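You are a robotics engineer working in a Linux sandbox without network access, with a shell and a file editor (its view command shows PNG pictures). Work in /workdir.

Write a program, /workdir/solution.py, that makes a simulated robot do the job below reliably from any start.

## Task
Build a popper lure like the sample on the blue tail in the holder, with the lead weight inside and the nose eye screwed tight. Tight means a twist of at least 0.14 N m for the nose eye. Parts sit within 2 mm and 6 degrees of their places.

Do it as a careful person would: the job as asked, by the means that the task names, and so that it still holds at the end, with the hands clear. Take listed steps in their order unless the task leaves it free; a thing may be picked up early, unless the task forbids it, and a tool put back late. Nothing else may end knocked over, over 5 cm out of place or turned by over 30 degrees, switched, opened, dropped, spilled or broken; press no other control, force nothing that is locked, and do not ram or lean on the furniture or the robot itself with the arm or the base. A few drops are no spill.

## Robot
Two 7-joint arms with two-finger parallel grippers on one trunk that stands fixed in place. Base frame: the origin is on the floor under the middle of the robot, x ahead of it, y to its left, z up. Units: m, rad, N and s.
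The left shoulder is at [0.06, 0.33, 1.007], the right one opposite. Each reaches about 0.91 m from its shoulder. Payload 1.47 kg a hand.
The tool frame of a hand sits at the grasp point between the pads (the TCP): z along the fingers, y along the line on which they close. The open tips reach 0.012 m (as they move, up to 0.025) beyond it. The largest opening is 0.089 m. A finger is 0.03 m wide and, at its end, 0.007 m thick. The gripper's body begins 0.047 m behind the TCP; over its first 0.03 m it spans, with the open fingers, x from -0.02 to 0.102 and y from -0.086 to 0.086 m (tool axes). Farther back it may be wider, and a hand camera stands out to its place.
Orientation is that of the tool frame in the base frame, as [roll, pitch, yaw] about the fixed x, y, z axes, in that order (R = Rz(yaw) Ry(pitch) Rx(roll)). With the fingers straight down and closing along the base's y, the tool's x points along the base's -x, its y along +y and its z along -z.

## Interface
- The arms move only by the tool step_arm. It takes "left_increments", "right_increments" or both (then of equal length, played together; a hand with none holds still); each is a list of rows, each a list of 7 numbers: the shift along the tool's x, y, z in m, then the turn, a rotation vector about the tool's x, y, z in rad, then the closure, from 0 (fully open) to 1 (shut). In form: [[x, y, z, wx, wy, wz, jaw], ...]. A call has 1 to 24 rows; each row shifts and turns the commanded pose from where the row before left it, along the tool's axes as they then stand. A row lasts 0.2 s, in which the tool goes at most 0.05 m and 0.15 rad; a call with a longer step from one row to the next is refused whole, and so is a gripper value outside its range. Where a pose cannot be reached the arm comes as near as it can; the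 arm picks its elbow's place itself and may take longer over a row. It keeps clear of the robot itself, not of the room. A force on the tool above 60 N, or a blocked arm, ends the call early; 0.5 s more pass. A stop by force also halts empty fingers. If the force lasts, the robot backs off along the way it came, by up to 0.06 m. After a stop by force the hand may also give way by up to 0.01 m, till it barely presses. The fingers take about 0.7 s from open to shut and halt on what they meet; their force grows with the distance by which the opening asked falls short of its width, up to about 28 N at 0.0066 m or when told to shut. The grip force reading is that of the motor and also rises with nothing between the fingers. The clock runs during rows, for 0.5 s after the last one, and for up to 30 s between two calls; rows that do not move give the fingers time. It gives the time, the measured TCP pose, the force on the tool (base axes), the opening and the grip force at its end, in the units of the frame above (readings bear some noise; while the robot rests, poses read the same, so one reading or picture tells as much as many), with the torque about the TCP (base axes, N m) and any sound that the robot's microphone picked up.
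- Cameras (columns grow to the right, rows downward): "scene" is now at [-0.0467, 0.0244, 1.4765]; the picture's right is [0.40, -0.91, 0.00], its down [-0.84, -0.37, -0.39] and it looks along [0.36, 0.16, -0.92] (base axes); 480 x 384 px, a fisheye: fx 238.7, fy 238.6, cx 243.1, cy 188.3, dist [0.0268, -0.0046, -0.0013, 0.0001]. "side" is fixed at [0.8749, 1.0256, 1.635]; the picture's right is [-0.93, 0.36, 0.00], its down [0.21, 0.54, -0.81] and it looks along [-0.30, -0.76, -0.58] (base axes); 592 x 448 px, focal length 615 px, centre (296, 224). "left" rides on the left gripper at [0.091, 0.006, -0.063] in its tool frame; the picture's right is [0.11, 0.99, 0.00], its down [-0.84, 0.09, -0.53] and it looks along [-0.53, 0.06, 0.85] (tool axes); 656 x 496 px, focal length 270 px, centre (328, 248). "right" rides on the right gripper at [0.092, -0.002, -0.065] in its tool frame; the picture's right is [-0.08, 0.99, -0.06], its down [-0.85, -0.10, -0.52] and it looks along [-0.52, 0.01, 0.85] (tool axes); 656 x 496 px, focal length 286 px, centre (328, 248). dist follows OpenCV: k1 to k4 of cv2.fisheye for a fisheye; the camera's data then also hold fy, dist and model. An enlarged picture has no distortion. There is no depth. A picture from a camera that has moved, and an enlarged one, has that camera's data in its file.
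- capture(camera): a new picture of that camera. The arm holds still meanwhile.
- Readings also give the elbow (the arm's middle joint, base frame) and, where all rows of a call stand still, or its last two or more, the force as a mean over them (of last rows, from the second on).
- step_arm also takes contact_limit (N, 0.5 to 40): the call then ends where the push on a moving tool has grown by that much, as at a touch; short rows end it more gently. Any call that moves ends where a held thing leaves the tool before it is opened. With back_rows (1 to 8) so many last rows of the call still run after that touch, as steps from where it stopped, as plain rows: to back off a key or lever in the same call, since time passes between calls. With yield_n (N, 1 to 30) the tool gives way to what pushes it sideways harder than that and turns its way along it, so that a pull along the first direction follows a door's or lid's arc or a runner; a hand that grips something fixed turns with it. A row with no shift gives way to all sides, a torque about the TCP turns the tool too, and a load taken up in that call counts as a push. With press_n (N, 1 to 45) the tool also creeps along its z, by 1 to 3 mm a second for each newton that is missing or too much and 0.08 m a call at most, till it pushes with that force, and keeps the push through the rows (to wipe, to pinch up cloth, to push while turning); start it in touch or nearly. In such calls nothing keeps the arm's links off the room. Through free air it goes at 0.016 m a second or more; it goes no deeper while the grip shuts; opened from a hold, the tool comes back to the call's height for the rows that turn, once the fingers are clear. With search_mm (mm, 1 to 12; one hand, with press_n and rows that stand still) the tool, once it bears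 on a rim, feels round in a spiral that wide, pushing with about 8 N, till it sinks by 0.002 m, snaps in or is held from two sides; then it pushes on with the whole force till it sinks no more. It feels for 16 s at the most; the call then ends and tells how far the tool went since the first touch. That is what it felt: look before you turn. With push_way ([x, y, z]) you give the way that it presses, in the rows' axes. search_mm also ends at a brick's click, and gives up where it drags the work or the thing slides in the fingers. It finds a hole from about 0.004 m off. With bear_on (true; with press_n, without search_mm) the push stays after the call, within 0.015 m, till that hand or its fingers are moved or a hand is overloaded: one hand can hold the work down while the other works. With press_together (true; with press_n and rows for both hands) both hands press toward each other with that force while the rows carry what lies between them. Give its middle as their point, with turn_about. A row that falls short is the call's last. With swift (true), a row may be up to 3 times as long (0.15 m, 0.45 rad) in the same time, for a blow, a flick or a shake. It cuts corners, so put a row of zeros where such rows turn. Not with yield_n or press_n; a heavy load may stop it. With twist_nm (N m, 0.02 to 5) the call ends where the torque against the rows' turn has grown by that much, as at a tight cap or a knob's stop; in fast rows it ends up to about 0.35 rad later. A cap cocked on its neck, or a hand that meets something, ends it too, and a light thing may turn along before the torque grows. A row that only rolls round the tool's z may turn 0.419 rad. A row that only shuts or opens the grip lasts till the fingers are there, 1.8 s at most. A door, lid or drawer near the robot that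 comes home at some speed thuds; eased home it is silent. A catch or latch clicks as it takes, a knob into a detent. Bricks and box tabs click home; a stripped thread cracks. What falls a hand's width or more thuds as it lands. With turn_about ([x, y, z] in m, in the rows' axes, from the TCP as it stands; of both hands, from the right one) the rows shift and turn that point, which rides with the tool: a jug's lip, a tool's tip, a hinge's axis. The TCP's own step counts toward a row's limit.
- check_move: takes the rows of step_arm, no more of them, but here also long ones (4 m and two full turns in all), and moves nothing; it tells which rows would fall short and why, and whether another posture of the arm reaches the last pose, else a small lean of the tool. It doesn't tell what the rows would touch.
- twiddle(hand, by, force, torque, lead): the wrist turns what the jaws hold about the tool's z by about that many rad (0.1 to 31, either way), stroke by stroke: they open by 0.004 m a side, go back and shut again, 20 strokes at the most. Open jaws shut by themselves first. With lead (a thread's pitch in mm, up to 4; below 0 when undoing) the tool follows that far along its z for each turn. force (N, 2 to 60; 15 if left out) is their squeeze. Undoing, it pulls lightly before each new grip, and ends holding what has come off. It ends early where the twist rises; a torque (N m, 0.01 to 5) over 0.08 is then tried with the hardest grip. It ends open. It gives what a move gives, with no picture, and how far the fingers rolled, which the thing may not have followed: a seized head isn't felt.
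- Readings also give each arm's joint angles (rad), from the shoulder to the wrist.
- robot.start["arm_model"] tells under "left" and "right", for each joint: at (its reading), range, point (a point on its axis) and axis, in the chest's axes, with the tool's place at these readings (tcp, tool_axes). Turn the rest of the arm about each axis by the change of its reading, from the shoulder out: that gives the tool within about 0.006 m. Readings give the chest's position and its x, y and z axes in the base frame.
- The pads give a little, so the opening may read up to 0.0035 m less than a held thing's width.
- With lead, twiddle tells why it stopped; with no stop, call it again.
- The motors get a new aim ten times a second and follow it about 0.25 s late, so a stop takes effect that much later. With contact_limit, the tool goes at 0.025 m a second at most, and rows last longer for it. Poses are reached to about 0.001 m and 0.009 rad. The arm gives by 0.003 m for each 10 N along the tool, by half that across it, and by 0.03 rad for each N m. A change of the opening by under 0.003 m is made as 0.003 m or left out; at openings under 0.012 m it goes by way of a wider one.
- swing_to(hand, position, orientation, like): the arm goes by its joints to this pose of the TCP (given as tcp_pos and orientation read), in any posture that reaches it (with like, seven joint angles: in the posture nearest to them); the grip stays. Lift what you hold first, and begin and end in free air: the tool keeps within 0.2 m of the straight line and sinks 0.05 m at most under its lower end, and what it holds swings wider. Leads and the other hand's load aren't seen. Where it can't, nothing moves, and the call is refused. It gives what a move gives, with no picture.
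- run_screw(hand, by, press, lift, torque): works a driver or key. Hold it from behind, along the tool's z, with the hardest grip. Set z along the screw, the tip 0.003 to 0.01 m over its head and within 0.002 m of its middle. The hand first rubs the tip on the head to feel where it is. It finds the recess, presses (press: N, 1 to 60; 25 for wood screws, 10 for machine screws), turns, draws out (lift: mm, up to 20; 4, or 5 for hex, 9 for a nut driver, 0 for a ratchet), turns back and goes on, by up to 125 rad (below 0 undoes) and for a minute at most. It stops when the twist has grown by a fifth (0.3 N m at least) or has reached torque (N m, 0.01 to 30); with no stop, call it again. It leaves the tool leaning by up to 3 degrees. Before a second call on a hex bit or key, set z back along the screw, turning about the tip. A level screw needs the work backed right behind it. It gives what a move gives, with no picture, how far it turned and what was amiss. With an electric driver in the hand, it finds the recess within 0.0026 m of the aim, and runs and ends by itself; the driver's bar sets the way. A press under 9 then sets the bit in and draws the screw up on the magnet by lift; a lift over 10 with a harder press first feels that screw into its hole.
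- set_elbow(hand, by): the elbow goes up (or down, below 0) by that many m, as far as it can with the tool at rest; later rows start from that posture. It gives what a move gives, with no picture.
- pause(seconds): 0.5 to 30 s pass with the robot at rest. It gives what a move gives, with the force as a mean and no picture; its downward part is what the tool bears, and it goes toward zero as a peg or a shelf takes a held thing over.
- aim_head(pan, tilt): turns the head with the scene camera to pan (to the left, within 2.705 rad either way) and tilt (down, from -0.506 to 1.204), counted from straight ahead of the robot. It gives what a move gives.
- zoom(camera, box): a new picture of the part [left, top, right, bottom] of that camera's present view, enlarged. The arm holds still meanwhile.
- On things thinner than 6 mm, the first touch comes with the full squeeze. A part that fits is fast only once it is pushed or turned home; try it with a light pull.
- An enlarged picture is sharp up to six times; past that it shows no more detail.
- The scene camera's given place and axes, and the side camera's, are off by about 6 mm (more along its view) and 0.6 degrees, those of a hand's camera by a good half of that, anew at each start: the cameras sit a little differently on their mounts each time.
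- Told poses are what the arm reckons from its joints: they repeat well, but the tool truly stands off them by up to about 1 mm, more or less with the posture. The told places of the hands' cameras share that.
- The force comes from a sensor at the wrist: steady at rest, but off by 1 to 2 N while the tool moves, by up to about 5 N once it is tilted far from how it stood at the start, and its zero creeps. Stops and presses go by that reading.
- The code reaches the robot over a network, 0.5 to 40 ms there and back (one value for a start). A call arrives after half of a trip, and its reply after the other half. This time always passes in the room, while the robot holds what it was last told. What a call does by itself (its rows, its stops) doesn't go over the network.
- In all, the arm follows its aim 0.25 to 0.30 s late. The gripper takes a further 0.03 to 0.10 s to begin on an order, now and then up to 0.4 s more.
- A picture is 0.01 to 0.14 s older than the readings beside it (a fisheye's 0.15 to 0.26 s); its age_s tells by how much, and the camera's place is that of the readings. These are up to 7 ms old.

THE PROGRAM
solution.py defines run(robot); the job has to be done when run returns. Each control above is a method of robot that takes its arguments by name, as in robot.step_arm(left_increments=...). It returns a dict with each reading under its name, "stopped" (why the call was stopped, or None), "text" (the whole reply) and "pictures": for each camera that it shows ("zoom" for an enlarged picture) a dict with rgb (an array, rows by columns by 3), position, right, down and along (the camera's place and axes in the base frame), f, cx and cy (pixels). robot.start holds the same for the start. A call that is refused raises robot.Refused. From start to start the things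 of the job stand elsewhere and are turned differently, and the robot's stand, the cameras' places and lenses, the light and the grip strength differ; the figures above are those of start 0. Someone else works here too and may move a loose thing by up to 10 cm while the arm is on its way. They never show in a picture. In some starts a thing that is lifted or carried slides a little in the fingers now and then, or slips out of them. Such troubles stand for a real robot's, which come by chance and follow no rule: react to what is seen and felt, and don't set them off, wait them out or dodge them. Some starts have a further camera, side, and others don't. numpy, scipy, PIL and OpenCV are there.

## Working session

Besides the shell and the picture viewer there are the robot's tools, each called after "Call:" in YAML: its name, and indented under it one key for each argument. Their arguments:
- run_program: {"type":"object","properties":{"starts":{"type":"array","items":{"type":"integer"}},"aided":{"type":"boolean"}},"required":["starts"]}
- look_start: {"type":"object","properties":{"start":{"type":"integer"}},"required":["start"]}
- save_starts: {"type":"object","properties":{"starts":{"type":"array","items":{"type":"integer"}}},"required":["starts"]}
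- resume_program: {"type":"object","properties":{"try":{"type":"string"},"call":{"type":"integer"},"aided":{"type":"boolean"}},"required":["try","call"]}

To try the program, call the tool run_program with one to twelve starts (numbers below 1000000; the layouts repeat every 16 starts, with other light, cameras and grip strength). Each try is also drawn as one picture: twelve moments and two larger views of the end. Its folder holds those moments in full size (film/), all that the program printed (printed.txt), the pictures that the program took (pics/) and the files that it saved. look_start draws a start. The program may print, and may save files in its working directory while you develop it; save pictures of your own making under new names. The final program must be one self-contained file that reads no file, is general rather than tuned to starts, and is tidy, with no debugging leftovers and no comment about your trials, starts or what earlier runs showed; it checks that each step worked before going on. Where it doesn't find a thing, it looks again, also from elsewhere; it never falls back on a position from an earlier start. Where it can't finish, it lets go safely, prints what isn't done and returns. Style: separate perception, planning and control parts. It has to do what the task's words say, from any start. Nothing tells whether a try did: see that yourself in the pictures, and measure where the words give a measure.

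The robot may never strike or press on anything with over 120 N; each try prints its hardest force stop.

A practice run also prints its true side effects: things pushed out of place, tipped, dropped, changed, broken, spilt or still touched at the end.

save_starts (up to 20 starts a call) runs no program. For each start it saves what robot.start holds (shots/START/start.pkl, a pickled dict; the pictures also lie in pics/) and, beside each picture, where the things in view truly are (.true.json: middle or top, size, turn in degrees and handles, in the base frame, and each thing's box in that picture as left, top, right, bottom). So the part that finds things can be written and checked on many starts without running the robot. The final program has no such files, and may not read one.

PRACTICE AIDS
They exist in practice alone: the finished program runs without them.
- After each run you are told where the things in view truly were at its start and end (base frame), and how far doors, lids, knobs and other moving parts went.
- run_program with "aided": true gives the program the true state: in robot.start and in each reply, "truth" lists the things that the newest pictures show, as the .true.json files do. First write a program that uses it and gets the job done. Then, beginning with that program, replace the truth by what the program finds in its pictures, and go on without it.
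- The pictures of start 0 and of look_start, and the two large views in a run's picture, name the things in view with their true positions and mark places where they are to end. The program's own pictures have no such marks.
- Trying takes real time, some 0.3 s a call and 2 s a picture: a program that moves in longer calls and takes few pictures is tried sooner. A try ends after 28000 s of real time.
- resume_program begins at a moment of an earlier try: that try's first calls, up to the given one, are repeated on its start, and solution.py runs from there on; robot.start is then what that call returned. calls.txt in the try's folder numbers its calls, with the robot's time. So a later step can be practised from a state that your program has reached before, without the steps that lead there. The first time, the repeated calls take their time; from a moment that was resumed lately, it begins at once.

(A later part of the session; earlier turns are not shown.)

```bash
cd /workdir && cat src/p3* src/p4*
```

```text
SURE_MATCH, GOOD_MATCH, FAIR_MATCH = 0.6, 0.46, 0.35


def best(finds):
    """The (score, pose) pair with the highest score."""
    return max(finds, key=lambda find: find[0])


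def distinct(finds, count):
    """The best poses that lie apart from each other."""
    kept = []
    for _, pose in sorted(finds, key=lambda find: -find[0]):
        if all(np.linalg.norm((pose.p - other.p)[:2]) > 30 * MM for other in kept):
            kept.append(pose)
    return kept[:count]


def cell_middles(view, height, cols, rows):
    """Where the middles of a grid over the picture lie at a height, and how far each cell reaches."""
    for cell in product(range(cols), range(rows)):
        spot = view.on_plane((np.array(cell) + 0.5) * view.size / [cols, rows], height * UP)
        yield spot, 0.55 * max(view.size / [cols, rows]) / view.pixels_per_metre(spot)


def red_and_blue(view, points):
    """The shares of the points that look red and that look blue."""
    red, green, blue = view.colours(view.project(points)[None])[0].T
    return np.mean(red > 2 * np.maximum(green, blue)), np.mean(blue > 1.12 * red + 5)


def tail_guesses(view):
    """Places where the top of the tail may be, at any height of a work bench."""
    finds = [slide_outline(view, TAIL, Pose(spot), reach, 1.2 * MM)
             for height in np.arange(0.80, 0.95, 0.015) for spot, reach in cell_middles(view, height, 3, 2)]
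    return distinct([(score * (1 + red_and_blue(view, pose(TAIL.cloud))[1]), pose) for score, pose in finds], 4)


def confirm_tail(view, guess):
    """The pose of the top of the tail, if the close view shows it there."""
    sight = unit(guess.p - view.camera.p)
    _, pose = best(slide_outline(view, TAIL, guess.shifted(depth * sight), 5 * MM, 0.5 * MM)
                   for depth in np.arange(-72, 73, 6) * MM)
    support, pose = fit_outline(view, TAIL, pose, 10 * MM)
    return pose if support > 0.7 and red_and_blue(view, pose(TAIL.cloud))[1] > 0.1 else None


def sight_wire(top_view, tip_view, tail):
    """Both ends of the wire, each as a view and the place where it shows them, or None."""
    _, top = slide_outline(top_view, TAIL, tail, 18 * MM, 0.7 * MM)
    top_support, top = fit_outline(top_view, TAIL_RIM, top, 10 * MM, reach=1.5 * MM)
    _, tip = slide_outline(tip_view, WIRE_END, top.shifted(WIRE_LENGTH * UP), 3 * MM, 0.08 * MM)
    tip_support, tip = fit_outline(tip_view, WIRE_END, tip, 10 * MM * LEVEL, reach=0.3 * MM)
    return [(top_view, top.p), (tip_view, tip.p)] if min(top_support, tip_support) > 0.5 else None


def solve_mount(sightings, tail):
    """How the camera truly sits on the hand, and where the wire's tip is for that arm."""
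    def misfit(x):
        mount, errors = Pose(x[:3], rotation(x[3:6])), [x[:3] / (4 * MM), x[3:6] / 0.006]
        for sighting in sightings:
            for (view, end), point, depth_weight in zip(sighting, (x[6:9], x[9:12]), (1 / (0.3 * MM), 0)):
                seen, due = view.camera.inverse()(end), (view.told * mount).inverse()(point)
                errors += [(seen[:2] * due[2] / seen[2] - due[:2]) / (0.1 * MM),
                           [(seen[2] * (1 + x[12]) - due[2]) * depth_weight]]
        return np.concatenate(errors + [[x[12] / 0.005]])

    start = np.r_[np.zeros(6), tail.p, tail.p + WIRE_LENGTH * UP, 0]
    rough = least_squares(misfit, start, loss="soft_l1", f_scale=2, x_scale=1e-3).x
    x = least_squares(misfit, rough, loss="cauchy", f_scale=2, x_scale=1e-3).x
    return Pose(x[:3], rotation(x[3:6])), x[9:12]


def find_turn(view, shape, pose, period, reach, pivot=(0, 0, 0)):
    """Finds a thing near a place, whatever its turn about the vertical."""
    return best(slide_outline(view, shape, pose.turned(angle * UP, pose(pivot)), reach, 0.6 * MM)
                for angle in np.arange(-period / 2, period / 2 + DEG, 5 * DEG))


def holder_yaw(sightings):
    """The heading of the line through the holder's two screws."""
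    yaws = []
    for (view, top), _ in sightings:
        _, pose = find_turn(view, TAIL_AND_SCREWS, Pose(top), np.pi, 3 * MM)
        yaws.append(fit_outline(view, TAIL_AND_SCREWS, pose, 2 * MM, 0.1 * UP, reach=2 * MM)[1].yaw)
    return min(yaws, key=lambda yaw: np.abs(wrap(np.array(yaws) - yaw, np.pi)).sum())


def find_sample(view, tail):
    spot = tail.p + (SAMPLE_HEIGHT - TAIL_HEIGHT) * UP
    _, pose = best(slide_outline(view, SAMPLE, Pose(spot, tilted(yaw, np.pi / 2)), 0.2, 2.5 * MM)
                   for yaw in np.arange(0, 360, 4) * DEG)
    support, pose = fit_outline(view, SAMPLE, pose, 4 * MM, 0.05 * UP, reach=5 * MM)
    return pose if support > 0.7 else None


def part_guesses(views, part, tilt, table):
    """Poses in which the part may be resting on the table with this tilt."""
    shape = COLLAR_DISC if part is COLLAR else part.shape
    yaws, grid = ([0], (4, 3)) if tilt % 180 == 0 and part is not NOSE else (range(0, 360, 15), (2, 2))
    finds = []
    for view in views:
        for spot, reach in cell_middles(view, table, *grid):
            _, pose = best(slide_outline(view, shape, part.resting(tilted(yaw * DEG, tilt * DEG), spot), reach, MM)
                           for yaw in yaws)
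            score, pose = find_turn(view, shape, pose, 10 * DEG * (len(yaws) > 1), 5 * MM, part.middle)
            if has_colour(view, part, pose):
                finds.append((score, pose))
    return distinct(finds, 3)


def has_colour(view, part, pose):
    red, blue = red_and_blue(view, pose(part.shape.cloud))
    return red > 0.3 if part is HEAD else red < 0.3


def settle(view, shape, pose, shift, turn, pivot):
    """Fits the outline, and rates the match by both the nearness and the direction of the edges."""
    support, pose = fit_outline(view, shape, pose, shift, turn, pivot)
    return (support + slide_outline(view, shape, pose, 0, 0.4 * MM)[0]) / 2, pose


def find_resting(view, part, guess, reach):
    """How well a part shows that rests near the guess, whatever its turn about the vertical, and its pose."""
    turn = (np.pi if part is WEIGHT else 2 * np.pi) * (part in (COLLAR, NOSE) or not stands(guess))
    pivot = part.grip * UP if part is NOSE else part.middle
    _, pose = find_turn(view, part.shape, guess, turn, reach, pivot)
    _, pose = slide_outline(view, part.shape, pose, MM, 0.3 * MM)
    match, pose = settle(view, part.shape, pose, [3 * MM, 3 * MM, MM], 0.1 * UP * (turn > 0), pivot)
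    return match * (abs(pose.p[2] - guess.p[2]) < 5 * MM), pose.at_height(guess.p[2])


def identify(view, part, middle, table):
    """How well a part shows whose middle seems to be at a point, whichever way it rests, and its pose."""
    finds = []
    for tilt in part.tilts:
        guess = part.resting(tilted(0, tilt * DEG), table * UP)
        guess = guess.shifted(view.on_plane(view.project(middle), guess(part.middle)) * LEVEL)
        match, pose = find_resting(view, part, guess, 14 * MM)
        finds.append((0.9 * match if finds else match, pose))
    return best(finds)


def find_held(view, part, expected, hinge):
    """How well a part shows between the pads, and its pose. It may have slid, or tipped about the `hinge`."""
    pivot = part.grip * UP
    unmoved = settle(view, part.shape, expected, 2 * MM, 0.03, pivot)
    sight = unit(expected(pivot) - view.camera.p)
    tipped = [expected.turned(angle * hinge, expected(pivot)) for angle in np.arange(-30, 31, 5) * DEG]
    _, pose = best(slide_outline(view, part.shape, pose.shifted(depth * sight), 10 * MM, 0.5 * MM, sight)
                   for pose in tipped for depth in np.arange(-6, 11, 2) * MM)
    match, pose = settle(view, part.shape, pose, 2 * MM, 0.05, pivot)
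    return best([unmoved, (0.9 * match, pose)])


def find_tip(view, tip):
    """How well the wire's tip shows near its expected place, and where."""
    _, pose = slide_outline(view, WIRE_END, Pose(tip), 2.5 * MM, 0.08 * MM)
    support, pose = fit_outline(view, WIRE_END, pose, MM * LEVEL, reach=0.3 * MM)
    return support, pose.p


def turn_to_painted_eye(view, pose):
    """The head's pose with the turn that its painted eye shows. With none in front, they face sideways."""
    band = circle(22 * MM, PAINTED_EYE_HEIGHT, 180)
    outward, facing = unit(band * LEVEL), unit((view.camera.p - pose.p) * LEVEL)
    red, green, blue = view.colours(view.project(pose.p + band)[None])[0].T
    yellow = (green - blue > 0.3 * red + 5) & (outward @ facing > 0.4)
    if yellow.sum() < 4:
        return Pose(pose.p).spun(heading(facing))
    pose = Pose(pose.p).spun(heading(outward[yellow].mean(0)) - np.pi / 2)
    _, pose = best(slide_outline(view, PAINTED_HEAD, pose.spun(angle), 0, 0.3 * MM)
                   for angle in np.arange(-16, 17, 2) * DEG)
    return fit_outline(view, PAINTED_HEAD, pose, MM, 0.05 * UP)[1]


def find_threaded(view, part, place):
    """How well a part shows on the wire, in its place or a little higher, and its pose."""
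    facing = unit((view.camera.p - place.p) * LEVEL)
    shape = {WEIGHT: WEIGHT_TOP, NOSE: NOSE_TOP}.get(part, part.shape)
    turns = np.arange(0, part.period, 5 * DEG) if part in (COLLAR, NOSE) else [0]
    _, pose = best(slide_outline(view, shape, place.spun(angle).shifted(rise * UP), 3 * MM, 0.4 * MM, facing)
                   for angle in turns for rise in np.arange(0, 11, 5) * MM)
    match, pose = settle(view, shape, pose, [0.7 * MM, 0.7 * MM, 2 * MM], [0.01, 0.01, 0.1], part.middle)
    return match * (pose.p[2] > place.p[2] - 3 * MM), turn_to_painted_eye(view, pose) if part is HEAD else pose


class Bench:
    """What is known of the things on the bench."""

    def __init__(self, tail):
        self.tail = tail
        self.sample = None
        self.loose = {}
        self.threaded = []
        self.bare_spots = []

    @property
    def tip(self):
        return self.tail.p + WIRE_LENGTH * UP

    @property
    def table(self):
        return self.tail.p[2] - TAIL_HEIGHT

    def place(self, part):
        return self.tail.shifted(part.seat * UP)

    def on_table(self, point):
        return np.append(point[:2], self.table)

    def resting(self, part, pose):
        return part.resting(pose.R, self.on_table(pose(part.middle)))

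    def missing(self):
        """The parts whose places are not known, the easiest to see first."""
        return [part for part in (HEAD, BODY, COLLAR, WEIGHT, NOSE) if part not in [*self.loose, *self.threaded]]

    def note_tip(self, tip):
        self.tail = self.tail.shifted(tip - self.tip)

    def note_loose(self, part, pose):
        self.loose[part] = pose
        self.bare_spots.append(pose(part.middle))

    def note_sample(self, sample):
        """The first sight of the sample also settles which end of the holder the hook ring is to face."""
        if sample and not self.sample and not self.threaded and sample.axis @ self.tail.R[:, 0] < 0:
            self.tail = self.tail.spun(np.pi)
        self.sample = sample or self.sample

    def clouds(self, but=None):
        """Points over the surface of each known thing."""
        things = {**self.loose, **{part: self.place(part) for part in self.threaded}}
        clouds = [pose(part.shape.cloud) for part, pose in things.items() if part is not but]
        clouds += [self.tail(box_cloud(HOLDER_BOX)), self.tail(TAIL.cloud), self.tip + WIRE.cloud]
        return clouds + ([self.sample(SAMPLE_CLOUD)] if self.sample else [])


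# =============================================================================
# Planning
# =============================================================================

class Kinematics:
    """The postures of one arm, with the elbow up and tucked in."""

    ELBOW_ROOM = {1: 0.12, -1: 0.012}   # behind and beside the left shoulder, and the right one, which is by a shelf
    HAND_LENGTH, WRIST_OFFSET = 0.247, 0.076
    EASY_REACH, MOST_REACH = 0.43, 0.632
    WRIST_ACROSS = 0.15
    LEAST_AGILITY = 0.042
    LEAST_WRIST_BEND = 0.3

    def __init__(self, model, chest):
        self.at = np.array(model["at"])
        self.low, self.high = np.array(model["range"]).T
        self.points = chest(model["point"])
        self.axes = unit(np.array(model["axis"])) @ chest.R.T
        self.tool = chest * Pose(model["tcp"], Rotation.from_matrix(np.array(model["tool_axes"]).T).as_matrix())
        self.shoulder = self.points[0]
        self.outward = np.sign(self.shoulder[1])

    def forward(self, joints):
        """The tool's pose, and a point and the direction of each joint's axis."""
        R, p = np.eye(3), np.zeros(3)
        points, axes = np.empty((7, 3)), np.empty((7, 3))
        for i, turn in enumerate(self.axes * (joints - self.at)[:, None]):
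            points[i], axes[i] = R @ self.points[i] + p, R @ self.axes[i]
            R = R @ rotation(turn)
            p = points[i] - R @ self.points[i]
        return Pose(p, R) * self.tool, points, axes

    def bearing(self, point):
        return heading(point - self.shoulder)

    def twist(self, tool):
        """The tool's turn about the vertical, from where its camera is on the side away from the shoulder."""
        return wrap(azimuth_of(tool) - self.bearing(tool.p))

    def sweep(self, start, goal, step):
        """Poses that lead to a goal, with the wrist turning the way round that its joints allow."""
        ends = [np.r_[tool.p, self.bearing(tool.p) + self.twist(tool), lean_of(tool)] for tool in (start, goal)]
        change = ends[1] - ends[0]
        count = int(max(np.linalg.norm(change[:3]), 0.3 * np.linalg.norm(change[3:])) / step) + 2
        return [Pose(x[:3], tool_axes(*x[3:])) for x in np.linspace(*ends, count)[1:-1]] + [goal]

    def to_wrist(self, pose):
        return pose.p - self.HAND_LENGTH * pose.axis - self.shoulder

    def spare_reach(self, pose):
        """Roughly how much farther the wrist could be from the shoulder."""
        x, y, along = self.to_wrist(pose) @ pose.R
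        return self.MOST_REACH - np.hypot(along, np.hypot(x, y) - self.WRIST_OFFSET)

    def eased(self, pose):
        """The pose, shifted level till the wrist is neither too near the shoulder nor too far from it."""
        out = self.to_wrist(pose) * LEVEL
        near, far = self.EASY_REACH - np.linalg.norm(out), 1.2 * (0.015 - self.spare_reach(pose))
        return pose.shifted((max(near, 0) - max(far, 0)) * unit(out))

    def follow(self, pose, joints, free=np.ones(7)):
        """The posture for a pose that grows out of `joints`, or None."""
        joints = np.array(joints, float)
        for _ in range(40):
            tool, points, axes = self.forward(joints)
            error = np.r_[pose.p - tool.p, 0.3 * cv2.Rodrigues(pose.R @ tool.R.T)[0].ravel()]
            if np.linalg.norm(error) < 2e-4:
                return joints
            jacobian = np.c_[np.cross(axes, tool.p - points), 0.3 * axes].T * free
            step = jacobian.T @ np.linalg.solve(jacobian @ jacobian.T + 1e-4 * np.eye(6), error)
            joints += step * min(1, 0.4 / np.abs(step).max())
        return None

    def is_easy(self, joints, floor=lambda points: 0):
        """Whether a posture is off stops and singularities, with the elbow in and the forearm over the `floor`."""
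        if joints is None or np.any((joints < self.low + 0.2) | (joints > self.high - 0.2)):
            return False
        tool, points, axes = self.forward(joints)
        agility = np.linalg.svd(np.c_[np.cross(axes, tool.p - points), 0.3 * axes], compute_uv=False)[-1]
        elbow, wrist = points[3], points[5:]
        forearm = np.r_[np.linspace(elbow, wrist[0], 8), wrist[1:]]
        return (agility > self.LEAST_AGILITY and joints[5] > self.LEAST_WRIST_BEND
                and max((elbow - self.shoulder) * [-1, self.outward, 0]) < self.ELBOW_ROOM[self.outward]
                and min(wrist[:, 1] * self.outward) > -self.WRIST_ACROSS and np.all(forearm[:, 2] > floor(forearm)))

    def posture(self, pose):
        """An easy posture for a pose, or None."""
        if self.spare_reach(pose) < 0:
            return None
        for swivel in (0.0, 0.35, -0.35):
            seed = np.array([self.axes[0, 2] * self.bearing(pose.p - 0.2 * pose.axis), 0.2, swivel, 1.5, 0, 1.0, 0])
            seed[6] = heading(self.forward(seed)[0].R.T @ pose.R[:, 0]) * self.axes[0, 2]
            joints = self.follow(pose, seed, np.array([1, 1, 0, 1, 1, 1, 1]))
            if joints is not None and self.is_easy(wrap(joints)):
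                return wrap(joints)
        return None

    def can_follow(self, path, floor):
        """Whether the arm can take up the first pose and go straight on through the others."""
        joints = self.posture(path[0])
        for pose in along_path(path, 0.05, 0.25):
            if not self.is_easy(joints, floor):
                return False
            joints = self.follow(pose, joints)
        return self.is_easy(joints, floor)


def along_path(path, shift, turn, about=(0, 0, 0)):
    """Steps no longer than `shift` and `turn`, in which the tool's point `about` goes straight from pose to pose."""
    steps = []
    for start, goal in zip(path, path[1:]):
        swing, run = rotation_vector(goal.R @ start.R.T), goal(about) - start(about)
        count = np.ceil(max(np.linalg.norm(goal.p - start.p) / shift, np.linalg.norm(swing) / turn) - 0.01)
        steps += [start.turned(k / count * swing, start(about)).shifted(k / count * run) for k in np.arange(count) + 1]
    return steps


def tool_axes(azimuth, lean):
    """Fingers down, then swung by `lean` toward `azimuth`, which is also the camera's side."""
    return rotation(azimuth * UP) @ rotation([0, -lean, 0]) @ np.diag([1.0, -1.0, -1.0])
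```

```bash
cd /workdir && cat src/p5* src/p6*
```

```text
def azimuth_of(tool):
    return heading(tool.R[:, 1]) + np.pi / 2


def lean_of(tool):
    return np.arctan2(tool.R[2, 0], -tool.R[2, 2])


def pinch(point, azimuth, lean, width, overlap):
    """The tool's pose that has a point well between the pads, while they reach `overlap` below it."""
    sine, cosine = abs(np.sin(lean)), np.cos(lean)
    inset = max((overlap - PAD_CORNER) / (sine + cosine), PAD_CORNER * (1 - 2 * sine))
    across = (inset + PAD_CORNER - PAD_HALF_WIDTH) * (1 if lean >= 0 else -1)
    along = fingertip(width) - PAD_CORNER - (overlap - PAD_CORNER - inset * sine) / cosine
    axes = tool_axes(azimuth, lean)
    return Pose(point - axes @ [across, 0, along], axes)


def rest_pose(arm):
    return Pose(arm.shoulder + [0.5, max(0.1 * arm.outward, 0), 0.22], tool_axes(0, 5 * DEG))


def first_viewpoints(arm):
    """Poses from which the hand's camera looks down on what stands before the robot."""
    return [Pose(arm.shoulder + [ahead, -inward * arm.outward, 0.1], tool_axes(0, 35 * DEG))
            for ahead, inward in ((0.48, 0.33), (0.48, 0.45), (0.54, 0.18), (0.58, 0.33))]


def gripper_boxes(opening):
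    return np.r_[finger_boxes(opening), PALM_BOXES + np.array([[-4 * MM], [4 * MM]])]


def farthest(tool, boxes, direction):
    """How far boxes on the tool reach in a direction."""
    return tool.p @ direction + np.max(boxes * (direction @ tool.R), axis=1).sum(1).max()


def gap(tool, boxes, cloud):
    """The least distance between boxes on the tool and some points."""
    local = tool.inverse()(cloud)[:, None]
    outside = np.maximum(np.abs(local - boxes.mean(1)) - np.ptp(boxes, axis=1) / 2, 0)
    return np.sqrt(np.einsum("ijk,ijk->ij", outside, outside).min())


def room_at(spot, cloud):
    """The level distance from a spot to the nearest of some points."""
    return np.linalg.norm((cloud - spot) * LEVEL, axis=1).min()


def pads_close_freely(tool, part, pose):
    """Whether nothing that sticks out of the part is in the way of the pads."""
    boxes = finger_boxes(part.width + MM) + np.outer([-1, 1], [4, 0, 4]) * MM
    return gap(tool, boxes, pose(part.shape.cloud)) > 0


@dataclass
class Transfer:
    """A way to take a part from where it rests to the wire, or to a better spot on the table."""

    arm: Kinematics
    part: Part
    source: Pose
    goal: Pose
    grip: Pose      # the tool in the part's frame
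    to_wire: bool


class Planner:
    """Chooses grasps, paths and viewpoints. The arms are listed with the one at work first."""

    CLEAR_HEIGHT = 0.045    # of the gripper's lowest point over the wire's tip
    TRAVEL_HEIGHT = 0.07
    TRAVEL_LEAN = 35 * DEG
    WRIST_HEIGHT = 0.075    # over what is under it
    WORK_DEPTH = 0.14       # of the free part of the bench behind the holder
    LEAST_ROOM = 2.5 * MM
    AMPLE_ROOM = 12 * MM
    CARRY_ROOM = 15 * MM
    PUSH_LENGTH = 55 * MM

    def __init__(self, bench, arms):
        self.bench, self.arms = bench, arms

    def raised(self, tool, height):
        return tool.shifted(max(self.bench.tip[2] + height + farthest(tool, gripper_boxes(0.03), -UP), 0) * UP)

    def approach(self, arm, tool):
        """The way down to a pose: from one fit for travel, by one straight over it."""
        over = self.raised(tool, self.CLEAR_HEIGHT)
        axes = tool_axes(azimuth_of(tool), np.clip(lean_of(tool), -self.TRAVEL_LEAN, self.TRAVEL_LEAN))
        return [arm.eased(self.raised(Pose(over.p, axes), self.TRAVEL_HEIGHT)), over, tool]

    def can_follow(self, arm, *tools):
        """Whether the arm can come down to the first pose, go through the others and rise again."""
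        path = self.approach(arm, tools[0]) + list(tools[1:-1])
        path += self.approach(arm, tools[-1])[::-1] if len(tools) > 1 else []
        return min(map(arm.spare_reach, path)) > 0 and arm.can_follow(path, self.forearm_floor)

    def forearm_floor(self, points):
        over_wire = np.linalg.norm((points - self.bench.tip) * LEVEL, axis=1) < self.WRIST_HEIGHT
        return np.where(over_wire, self.bench.tip[2], self.bench.table) + self.WRIST_HEIGHT

    def stand_off(self, transfer):
        """The tool's pose to which a part is carried: just over its spot, or by the wire's tip but not hiding it."""
        tool = transfer.goal * transfer.grip
        if not transfer.to_wire:
            return tool.shifted(self.CARRY_ROOM * UP)
        aside = (transfer.part.width / 2 + 10 * MM) * unit(np.cross(tool.R[:, 1], UP)) * (lean_of(tool) < 80 * DEG)
        return tool.shifted(self.bench.tip + aside + 18 * MM * UP - transfer.goal.p)

    def carry(self, transfer):
        """The tool's way from the grasp to the stand-off, no higher than the things between them call for."""
        held = transfer.grip.inverse()(transfer.part.shape.cloud)
        boxes = np.r_[gripper_boxes(transfer.part.width), [[held.min(0), held.max(0)]]]
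        cloud = np.concatenate(self.bench.clouds(but=transfer.part))

        def is_clear(tool):
            return -farthest(tool, boxes, -UP) > self.bench.tip[2] + self.CARRY_ROOM or (
                -farthest(tool, PALM_BOXES, -UP) > self.bench.table + self.WRIST_HEIGHT
                and self.overreach(tool, boxes) == 0 and gap(tool, boxes, cloud) > self.CARRY_ROOM)

        path, goal = [transfer.source * transfer.grip], self.stand_off(transfer)
        for tool in transfer.arm.sweep(path[0], goal.at_height(path[0].p[2]), 0.025):
            tool = tool.shifted(self.CARRY_ROOM * UP)
            while not is_clear(tool):
                tool = tool.shifted(10 * MM * UP)
            height = max(tool.p[2], path[-1].p[2])
            path += [path[-1].at_height(height), tool.at_height(height), tool]
        return path + [goal]

    def can_carry(self, transfer):
        tool = transfer.goal * transfer.grip
        return self.can_follow(transfer.arm, tool) and self.can_follow(transfer.arm, *self.carry(transfer), tool)

    def overreach(self, tool, boxes):
        """How far boxes on the tool reach in among the things at the back of the bench."""
        return max(farthest(tool, boxes, AHEAD) - self.bench.tail.p[0] - self.WORK_DEPTH, 0)

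    def crowding(self, tool, opening, cloud):
        """A cost for the nearness of things as the tool comes down; infinite if it might touch one."""
        boxes = gripper_boxes(opening)
        if -farthest(tool, PALM_BOXES, -UP) < self.bench.table + 8 * MM:
            return np.inf
        room = self.AMPLE_ROOM
        for rise in (0, 0.03, 0.08):
            room = min(room, gap(tool.shifted(rise * UP), boxes, cloud))
            if room < self.LEAST_ROOM:
                return np.inf
        return 4 * (1 - room / self.AMPLE_ROOM) + self.overreach(tool, boxes) / 0.02

    def grasps(self, part, pose):
        """Arms and tool poses that can take a resting part, the best first."""
        point = pose(part.grip * UP)
        square, skews = heading(pose.axis), (0, -15, 15, -30, 30) if part is NOSE else (0,)
        if stands(pose):
            point[2] = self.bench.table + part.grip
            square, skews = pose.yaw + np.pi / 2, (0,) if part is NOSE else range(0, 180, 15)
        overlap = min(part.overlap, point[2] - self.bench.table - 0.6 * MM)
        best_lean = -45 if upside_down(pose) else part.lean
        cloud, options = np.concatenate(self.bench.clouds(but=part)), []
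        for side, skew, lean in product((0, 180), skews, (-45, -25, 0, 10, 25, 38, 50)):
            tool = pinch(point, square + (side + skew) * DEG, lean * DEG, part.width, overlap)
            if pads_close_freely(tool, part, pose):
                cost = self.crowding(tool, part.opening, cloud)
                cost += (abs(lean - best_lean) + 2 * abs(skew) * (part is NOSE)) / 30
                options += [(cost + self.effort(arm, tool), arm, tool) for arm in self.arms if cost < np.inf]
        return ((arm, tool) for _, arm, tool in sorted(options, key=itemgetter(0)) if self.can_follow(arm, tool))

    def effort(self, arm, tool):
        """A cost for a change of arms, a twisted wrist and a reach across the robot."""
        return self.arms.index(arm) + abs(arm.twist(tool)) / 2 + max(-tool.p[1] * arm.outward, 0) / 0.1

    def to_wire(self, part, pose):
        """A transfer that takes a resting part to the wire in one go, or None."""
        cloud = np.concatenate(self.bench.clouds(but=part))
        goals = [self.bench.tail.shifted(part.let_go * UP).spun(angle) for angle in np.arange(0, 360, 15) * DEG]
        for arm, tool in islice(self.grasps(part, pose), 30):
            grip = pose.inverse() * tool
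            for goal in sorted(goals, key=lambda goal: self.effort(arm, goal * grip)) if grip.R[2, 2] < 0.4 else ():
                transfer = Transfer(arm, part, pose, goal, grip, to_wire=True)
                if self.crowding(goal * grip, part.width + MM, cloud) < np.inf and self.can_carry(transfer):
                    return transfer
        return None

    def free_spots(self, part):
        """Spots on the table among those where parts have lain, the roomiest first."""
        cloud = np.concatenate(self.bench.clouds(but=part))
        spots = [self.bench.on_table((a + b) / 2) for a, b in product(self.bench.bare_spots, repeat=2)]
        rooms = [(room_at(spot, cloud), Pose(spot)) for spot in spots]
        return [pose.p for pose in distinct([room for room in rooms if room[0] > 0.04], 4)]

    def to_better_spot(self, part, pose):
        """Moves and turns a part so that it can go on the wire. One that is upside down is laid on its side."""
        cloud, spots = np.concatenate(self.bench.clouds(but=part)), self.free_spots(part)
        for arm, tool in islice(self.grasps(part, pose), 40):
            grip = pose.inverse() * tool
            axes = rotation(np.pi / 2 * upside_down(pose) * tool.R[:, 1]) @ pose.R
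            goals = [part.resting(rotation(angle * UP) @ axes, spot)
                     for spot in spots for angle in np.arange(0, 360, 30) * DEG]
            for goal in goals:
                transfer = Transfer(arm, part, pose, goal, grip, to_wire=False)
                if (self.crowding(goal * grip, part.opening, cloud) < 1
                        and self.can_carry(transfer) and self.to_wire(part, goal)):
                    return transfer
        return None

    def transfer(self, part):
        """The next transfer that gets a part nearer to the wire, of itself or of a part in its way; or None."""
        pose = self.bench.loose[part]
        asides = (self.to_better_spot(other, place) for other, place in self.bench.loose.items()
                  if other is not part and room_at(pose(part.middle), place(other.shape.cloud)) < part.width + 15 * MM)
        return self.to_wire(part, pose) or self.to_better_spot(part, pose) or next(filter(None, asides), None)

    def push_ways(self, part):
        """Directions in which a hemmed-in part can slide and roll on without harm, the roomiest first."""
        cloud, middle = np.concatenate(self.bench.clouds(but=part)), self.bench.loose[part](part.middle)
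        spots, options = np.array([self.bench.tail.p, *self.bench.bare_spots])[:, :2], []
        low, high = spots.min(0) + [0.02, 0], spots.max(0) + [0.06, 0]
        for way in circle(1, 0, 24):
            rooms = [room_at(middle + run * way, cloud) for run in np.linspace(0, self.PUSH_LENGTH, 6)]
            end = (middle + self.PUSH_LENGTH * way)[:2]
            if (np.all((low < end) & (end < high)) and rooms[0] < self.PUSH_LENGTH
                    and min(rooms) > min(rooms[0] - 2 * MM, max(part.width, part.height) / 2)):
                options.append((0.02 * way @ AHEAD - rooms[-1], way))
        return [way for _, way in sorted(options, key=itemgetter(0))]

    def push(self, part):
        """An arm, and the ends of a move in which its shut fingers slide a part into the open; or None."""
        others, own = np.concatenate(self.bench.clouds(but=part)), self.bench.loose[part](part.shape.cloud)
        ways = self.push_ways(part)
        point = self.bench.on_table(self.bench.loose[part](part.middle)) + 5 * MM * UP
        point += part.width / 5 * unit(sum(ways, np.zeros(3)))
        tools = [pinch(point, azimuth * DEG, lean * DEG, 0, 4 * MM)
                 for lean in (0, 25, -25, 38, 50, -45, 60) for azimuth in range(0, 360, 15)]
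        stances = [(arm, tool) for tool in tools if self.crowding(tool, 0, others) < np.inf
                   for arm in self.arms if self.can_follow(arm, tool)]
        for way, (arm, tool) in product(ways, stances):
            path = [tool, tool.shifted(0.6 * self.PUSH_LENGTH * way)]
            while self.crowding(path[0], 0, own) == np.inf:
                path.insert(0, path[0].shifted(-5 * MM * way))
            if all(self.crowding(tool, 0, others) < np.inf for tool in path) and self.can_follow(arm, *path):
                return arm, path[0], path[-1]
        return None

    def stroke(self, part, pose, angle, flat):
        """An arm and a tool pose from which it can turn a part on the wire by an angle, or None.

        With `flat`, the pads face the part's flat sides, or lead them by as little as the reach allows.
        """
        point, options = np.append(self.bench.tip[:2], pose.p[2] + part.grip), []
        for arm, lead, lean in product(self.arms, range(0, 360, 10), (36, 42, 30, 48)):
            tools = [pinch(point, pose.yaw - lead * DEG + turn, lean * DEG, part.width, part.overlap)
                     for turn in np.linspace(0, angle, 5)]
            cost = self.effort(arm, tools[2]) + abs(lean - 36) / 60 + flat * (lead % 180)
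            options.append((cost, arm, tools))
        upright = Pose(point - part.grip * UP).spun(pose.yaw)
        return next(((arm, tools[0]) for _, arm, tools in sorted(options, key=itemgetter(0))
                     if pads_close_freely(tools[0], part, upright) and self.can_follow(arm, *tools)), None)

    def reachable(self, tools):
        return (tool for tool in tools if self.can_follow(self.arms[0], tool))

    def wire_viewpoints(self):
        """Poses from which the hand's camera sees both ends of the wire, from different sides."""
        tip = self.bench.tip
        for offset, lean, place in ((0, 25, (0, 0, 50)), (-45, 38, (0, 0, 55)), (0, 40, (120, 0, 90)),
                                    (45, 38, (0, 0, 55)), (35, 60, (20, 0, 80)), (-35, 60, (20, 0, 80)),
                                    (-20, 35, (60, 0, 60)), (20, 35, (60, 0, 60))):
            axes = tool_axes(self.arms[0].bearing(tip) + offset * DEG, lean * DEG)
            yield from self.reachable(self.approach(self.arms[0], Pose(tip - axes @ place * MM, axes))[1:2])

    def table_viewpoints(self):
        """Poses from which the hand's camera looks down on the table round the holder."""
        return self.reachable(Pose(self.bench.tip + [back, aside, 0.13], tool_axes(0, 35 * DEG))
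                              for back, aside in ((-0.13, 0.05), (-0.13, -0.1), (-0.13, 0.22), (-0.03, 0.05)))

    def side_viewpoints(self):
        """Poses from which the hand's camera sees the lure from the robot's side."""
        tip, cloud = self.bench.tip, np.concatenate(self.bench.clouds())
        for lean, azimuth in product((72, 80, 64), np.array([0, -20, 20, -40, 40]) * DEG):
            camera = Pose(tip + rotation(azimuth * UP) @ [-0.145, 0, 0.07], tool_axes(azimuth, lean * DEG))
            tool = camera * Pose(-CAMERA_PLACE)
            if self.crowding(tool, FULL_OPENING, cloud) < 1:
                yield from self.reachable([tool])


# =============================================================================
# Control
# =============================================================================

OUT_OF_REACH = "out of reach"


class Setback(Exception):
    """A step did not work."""


class Link:
    """The robot and its latest readings."""

    def __init__(self, robot):
        self.robot = robot
        self.readings = dict(robot.start)
        self.last_control = None

    def call(self, control, **arguments):
        try:
            reply = getattr(self.robot, control)(**arguments)
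        except self.robot.Refused as refusal:
            raise Setback(f"{control} was refused: {refusal}") from refusal
        self.readings.update(reply)
        self.last_control = control
        return reply


class Hand:
    """One arm with its gripper and camera."""

    ROW_TIME = 0.2
    MOST_ROWS = 24

    def __init__(self, link, side):
        self.link, self.side = link, side
        start = link.readings
        chest = Pose(start["chest position"], np.array(start["chest axes"]).T)
        self.arm = Kinematics(start["arm_model"][side], chest)
        self.opening = FULL_OPENING
        self.mount = Pose()
        self.wire_tip = None    # as this arm reckons it
        self.first_view = View(start["pictures"][side])
        self.first_pose = self.aim = self.pose

    def reading(self, name):
        return np.array(self.link.readings[f"{self.side}_{name}"])

    @property
    def pose(self):
        return Pose(self.reading("tcp_pos"), Rotation.from_euler("xyz", self.reading("orientation")).as_matrix())

    @property
    def width(self):
        return float(self.reading("gripper_width"))

    def play(self, poses, **stops):
        """Goes through the poses, one a row. Returns why it ended early, or None."""
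        rows = []
        for pose in poses:
            step = self.aim.inverse() * pose
            row = np.r_[step.p, rotation_vector(step.R), 1 - self.opening / FULL_OPENING].round(4)
            self.aim = self.aim * Pose(row[:3], rotation(row[3:6]))
            rows.append(row.tolist())
        reply = self.link.call("step_arm", **{f"{self.side}_increments": rows}, **stops)
        stopped = reply["stopped"] or (OUT_OF_REACH if OUT_OF_REACH in reply["text"] else None)
        if stopped or "press_n" in stops:
            self.aim = self.pose
        return stopped

    def move(self, *goals, speed=0.2, spin=0.7, about=(0, 0, 0), **stops):
        """Takes the tool's point `about` straight from goal to goal. Returns why it ended early, or None."""
        poses = along_path([self.aim, *goals], speed * self.ROW_TIME, spin * self.ROW_TIME, about)
        for first in range(0, len(poses), self.MOST_ROWS):
            stopped = self.play(poses[first:first + self.MOST_ROWS], **stops)
            if stopped:
                return stopped
        return None

    def is_at(self, goal):
        miss = goal.inverse() * self.pose
        return np.linalg.norm(miss.p) < 5 * MM and np.linalg.norm(rotation_vector(miss.R)) < 5 * DEG

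    def check_arrival(self, goal, stopped):
        for _ in range(3):
            if self.is_at(goal):
                return
            self.link.call("pause", seconds=0.5)
        raise Setback(f"the {self.side} hand stopped short ({stopped or 'for no given reason'})")

    def go(self, *goals, **manner):
        """Moves where nothing should be in the way."""
        self.check_arrival(goals[-1], self.move(*goals, **manner))

    def turn(self, angle, axis):
        """Turns the tool about the vertical through a point."""
        self.go(self.aim.turned(angle * UP, axis), about=self.aim.inverse()(axis), spin=0.5)

    def lower(self, goal, force, speed=0.025):
        """Moves down till the goal or a touch. Returns by how much it fell short."""
        stopped = self.move(goal, speed=speed, contact_limit=force)
        return self.pose.p[2] - goal.p[2] if stopped else 0.0

    def swing(self, goal):
        """Takes up the planned posture for a pose, unless the arm has it already."""
        joints = self.arm.posture(goal)
        if joints is None or np.abs(joints - self.reading("joint angles")).max() < 0.2:
            return
        try:
            reply = self.link.call("swing_to", hand=self.side, position=goal.p.tolist(), like=joints.tolist(),
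                                   orientation=Rotation.from_matrix(goal.R).as_euler("xyz").tolist())
        except Setback:
            return      # nothing has moved
        self.aim = self.pose if reply["stopped"] else goal
        self.check_arrival(goal, reply["stopped"])

    def cross(self, goal):
        """Goes to a pose through free air, and there tucks the elbow in again."""
        stopped = self.move(*map(self.arm.eased, self.arm.sweep(self.aim, goal, 0.04)[:-1]), goal)
        if stopped in (None, OUT_OF_REACH):
            self.swing(goal)
        self.check_arrival(goal, stopped)

    def set_opening(self, opening):
        self.opening = float(np.clip(opening, 0, FULL_OPENING))
        self.play([self.aim] * 2)

    def holds(self, part):
        return 0.8 * part.width < self.width < part.width + 3 * MM

    def twist(self, axis):
        """The torque on the tool about the vertical through a point."""
        return (self.reading("ft_torque") + np.cross(self.pose.p - axis, self.reading("contact_force")))[2]

    def steady(self):
        if self.link.last_control in ("step_arm", "swing_to"):
            self.link.call("pause", seconds=0.5)

    def as_view(self, picture):
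        return View(picture, self.mount).without(self.pose(box_corners(box)) for box in finger_boxes(self.width))

    def look(self):
        self.steady()
        return self.as_view(self.link.call("capture", camera=self.side)["pictures"][self.side])

    def look_at(self, point, size):
        """An enlarged picture that shows `size` metres round the point."""
        self.steady()
        lens, point = self.first_view, (self.first_pose * self.pose.inverse())(point)
        point = (lens.told * (lens.told * self.mount).inverse())(point)
        half = np.clip(size * lens.pixels_per_metre(point) / lens.size[1], 1 / 6, 1) * lens.size / 2
        middle = np.clip(lens.project(point), half, lens.size - half)
        box = np.r_[middle - half, middle + half].astype(int).tolist()
        return self.as_view(self.link.call("zoom", camera=self.side, box=box)["pictures"]["zoom"])
```

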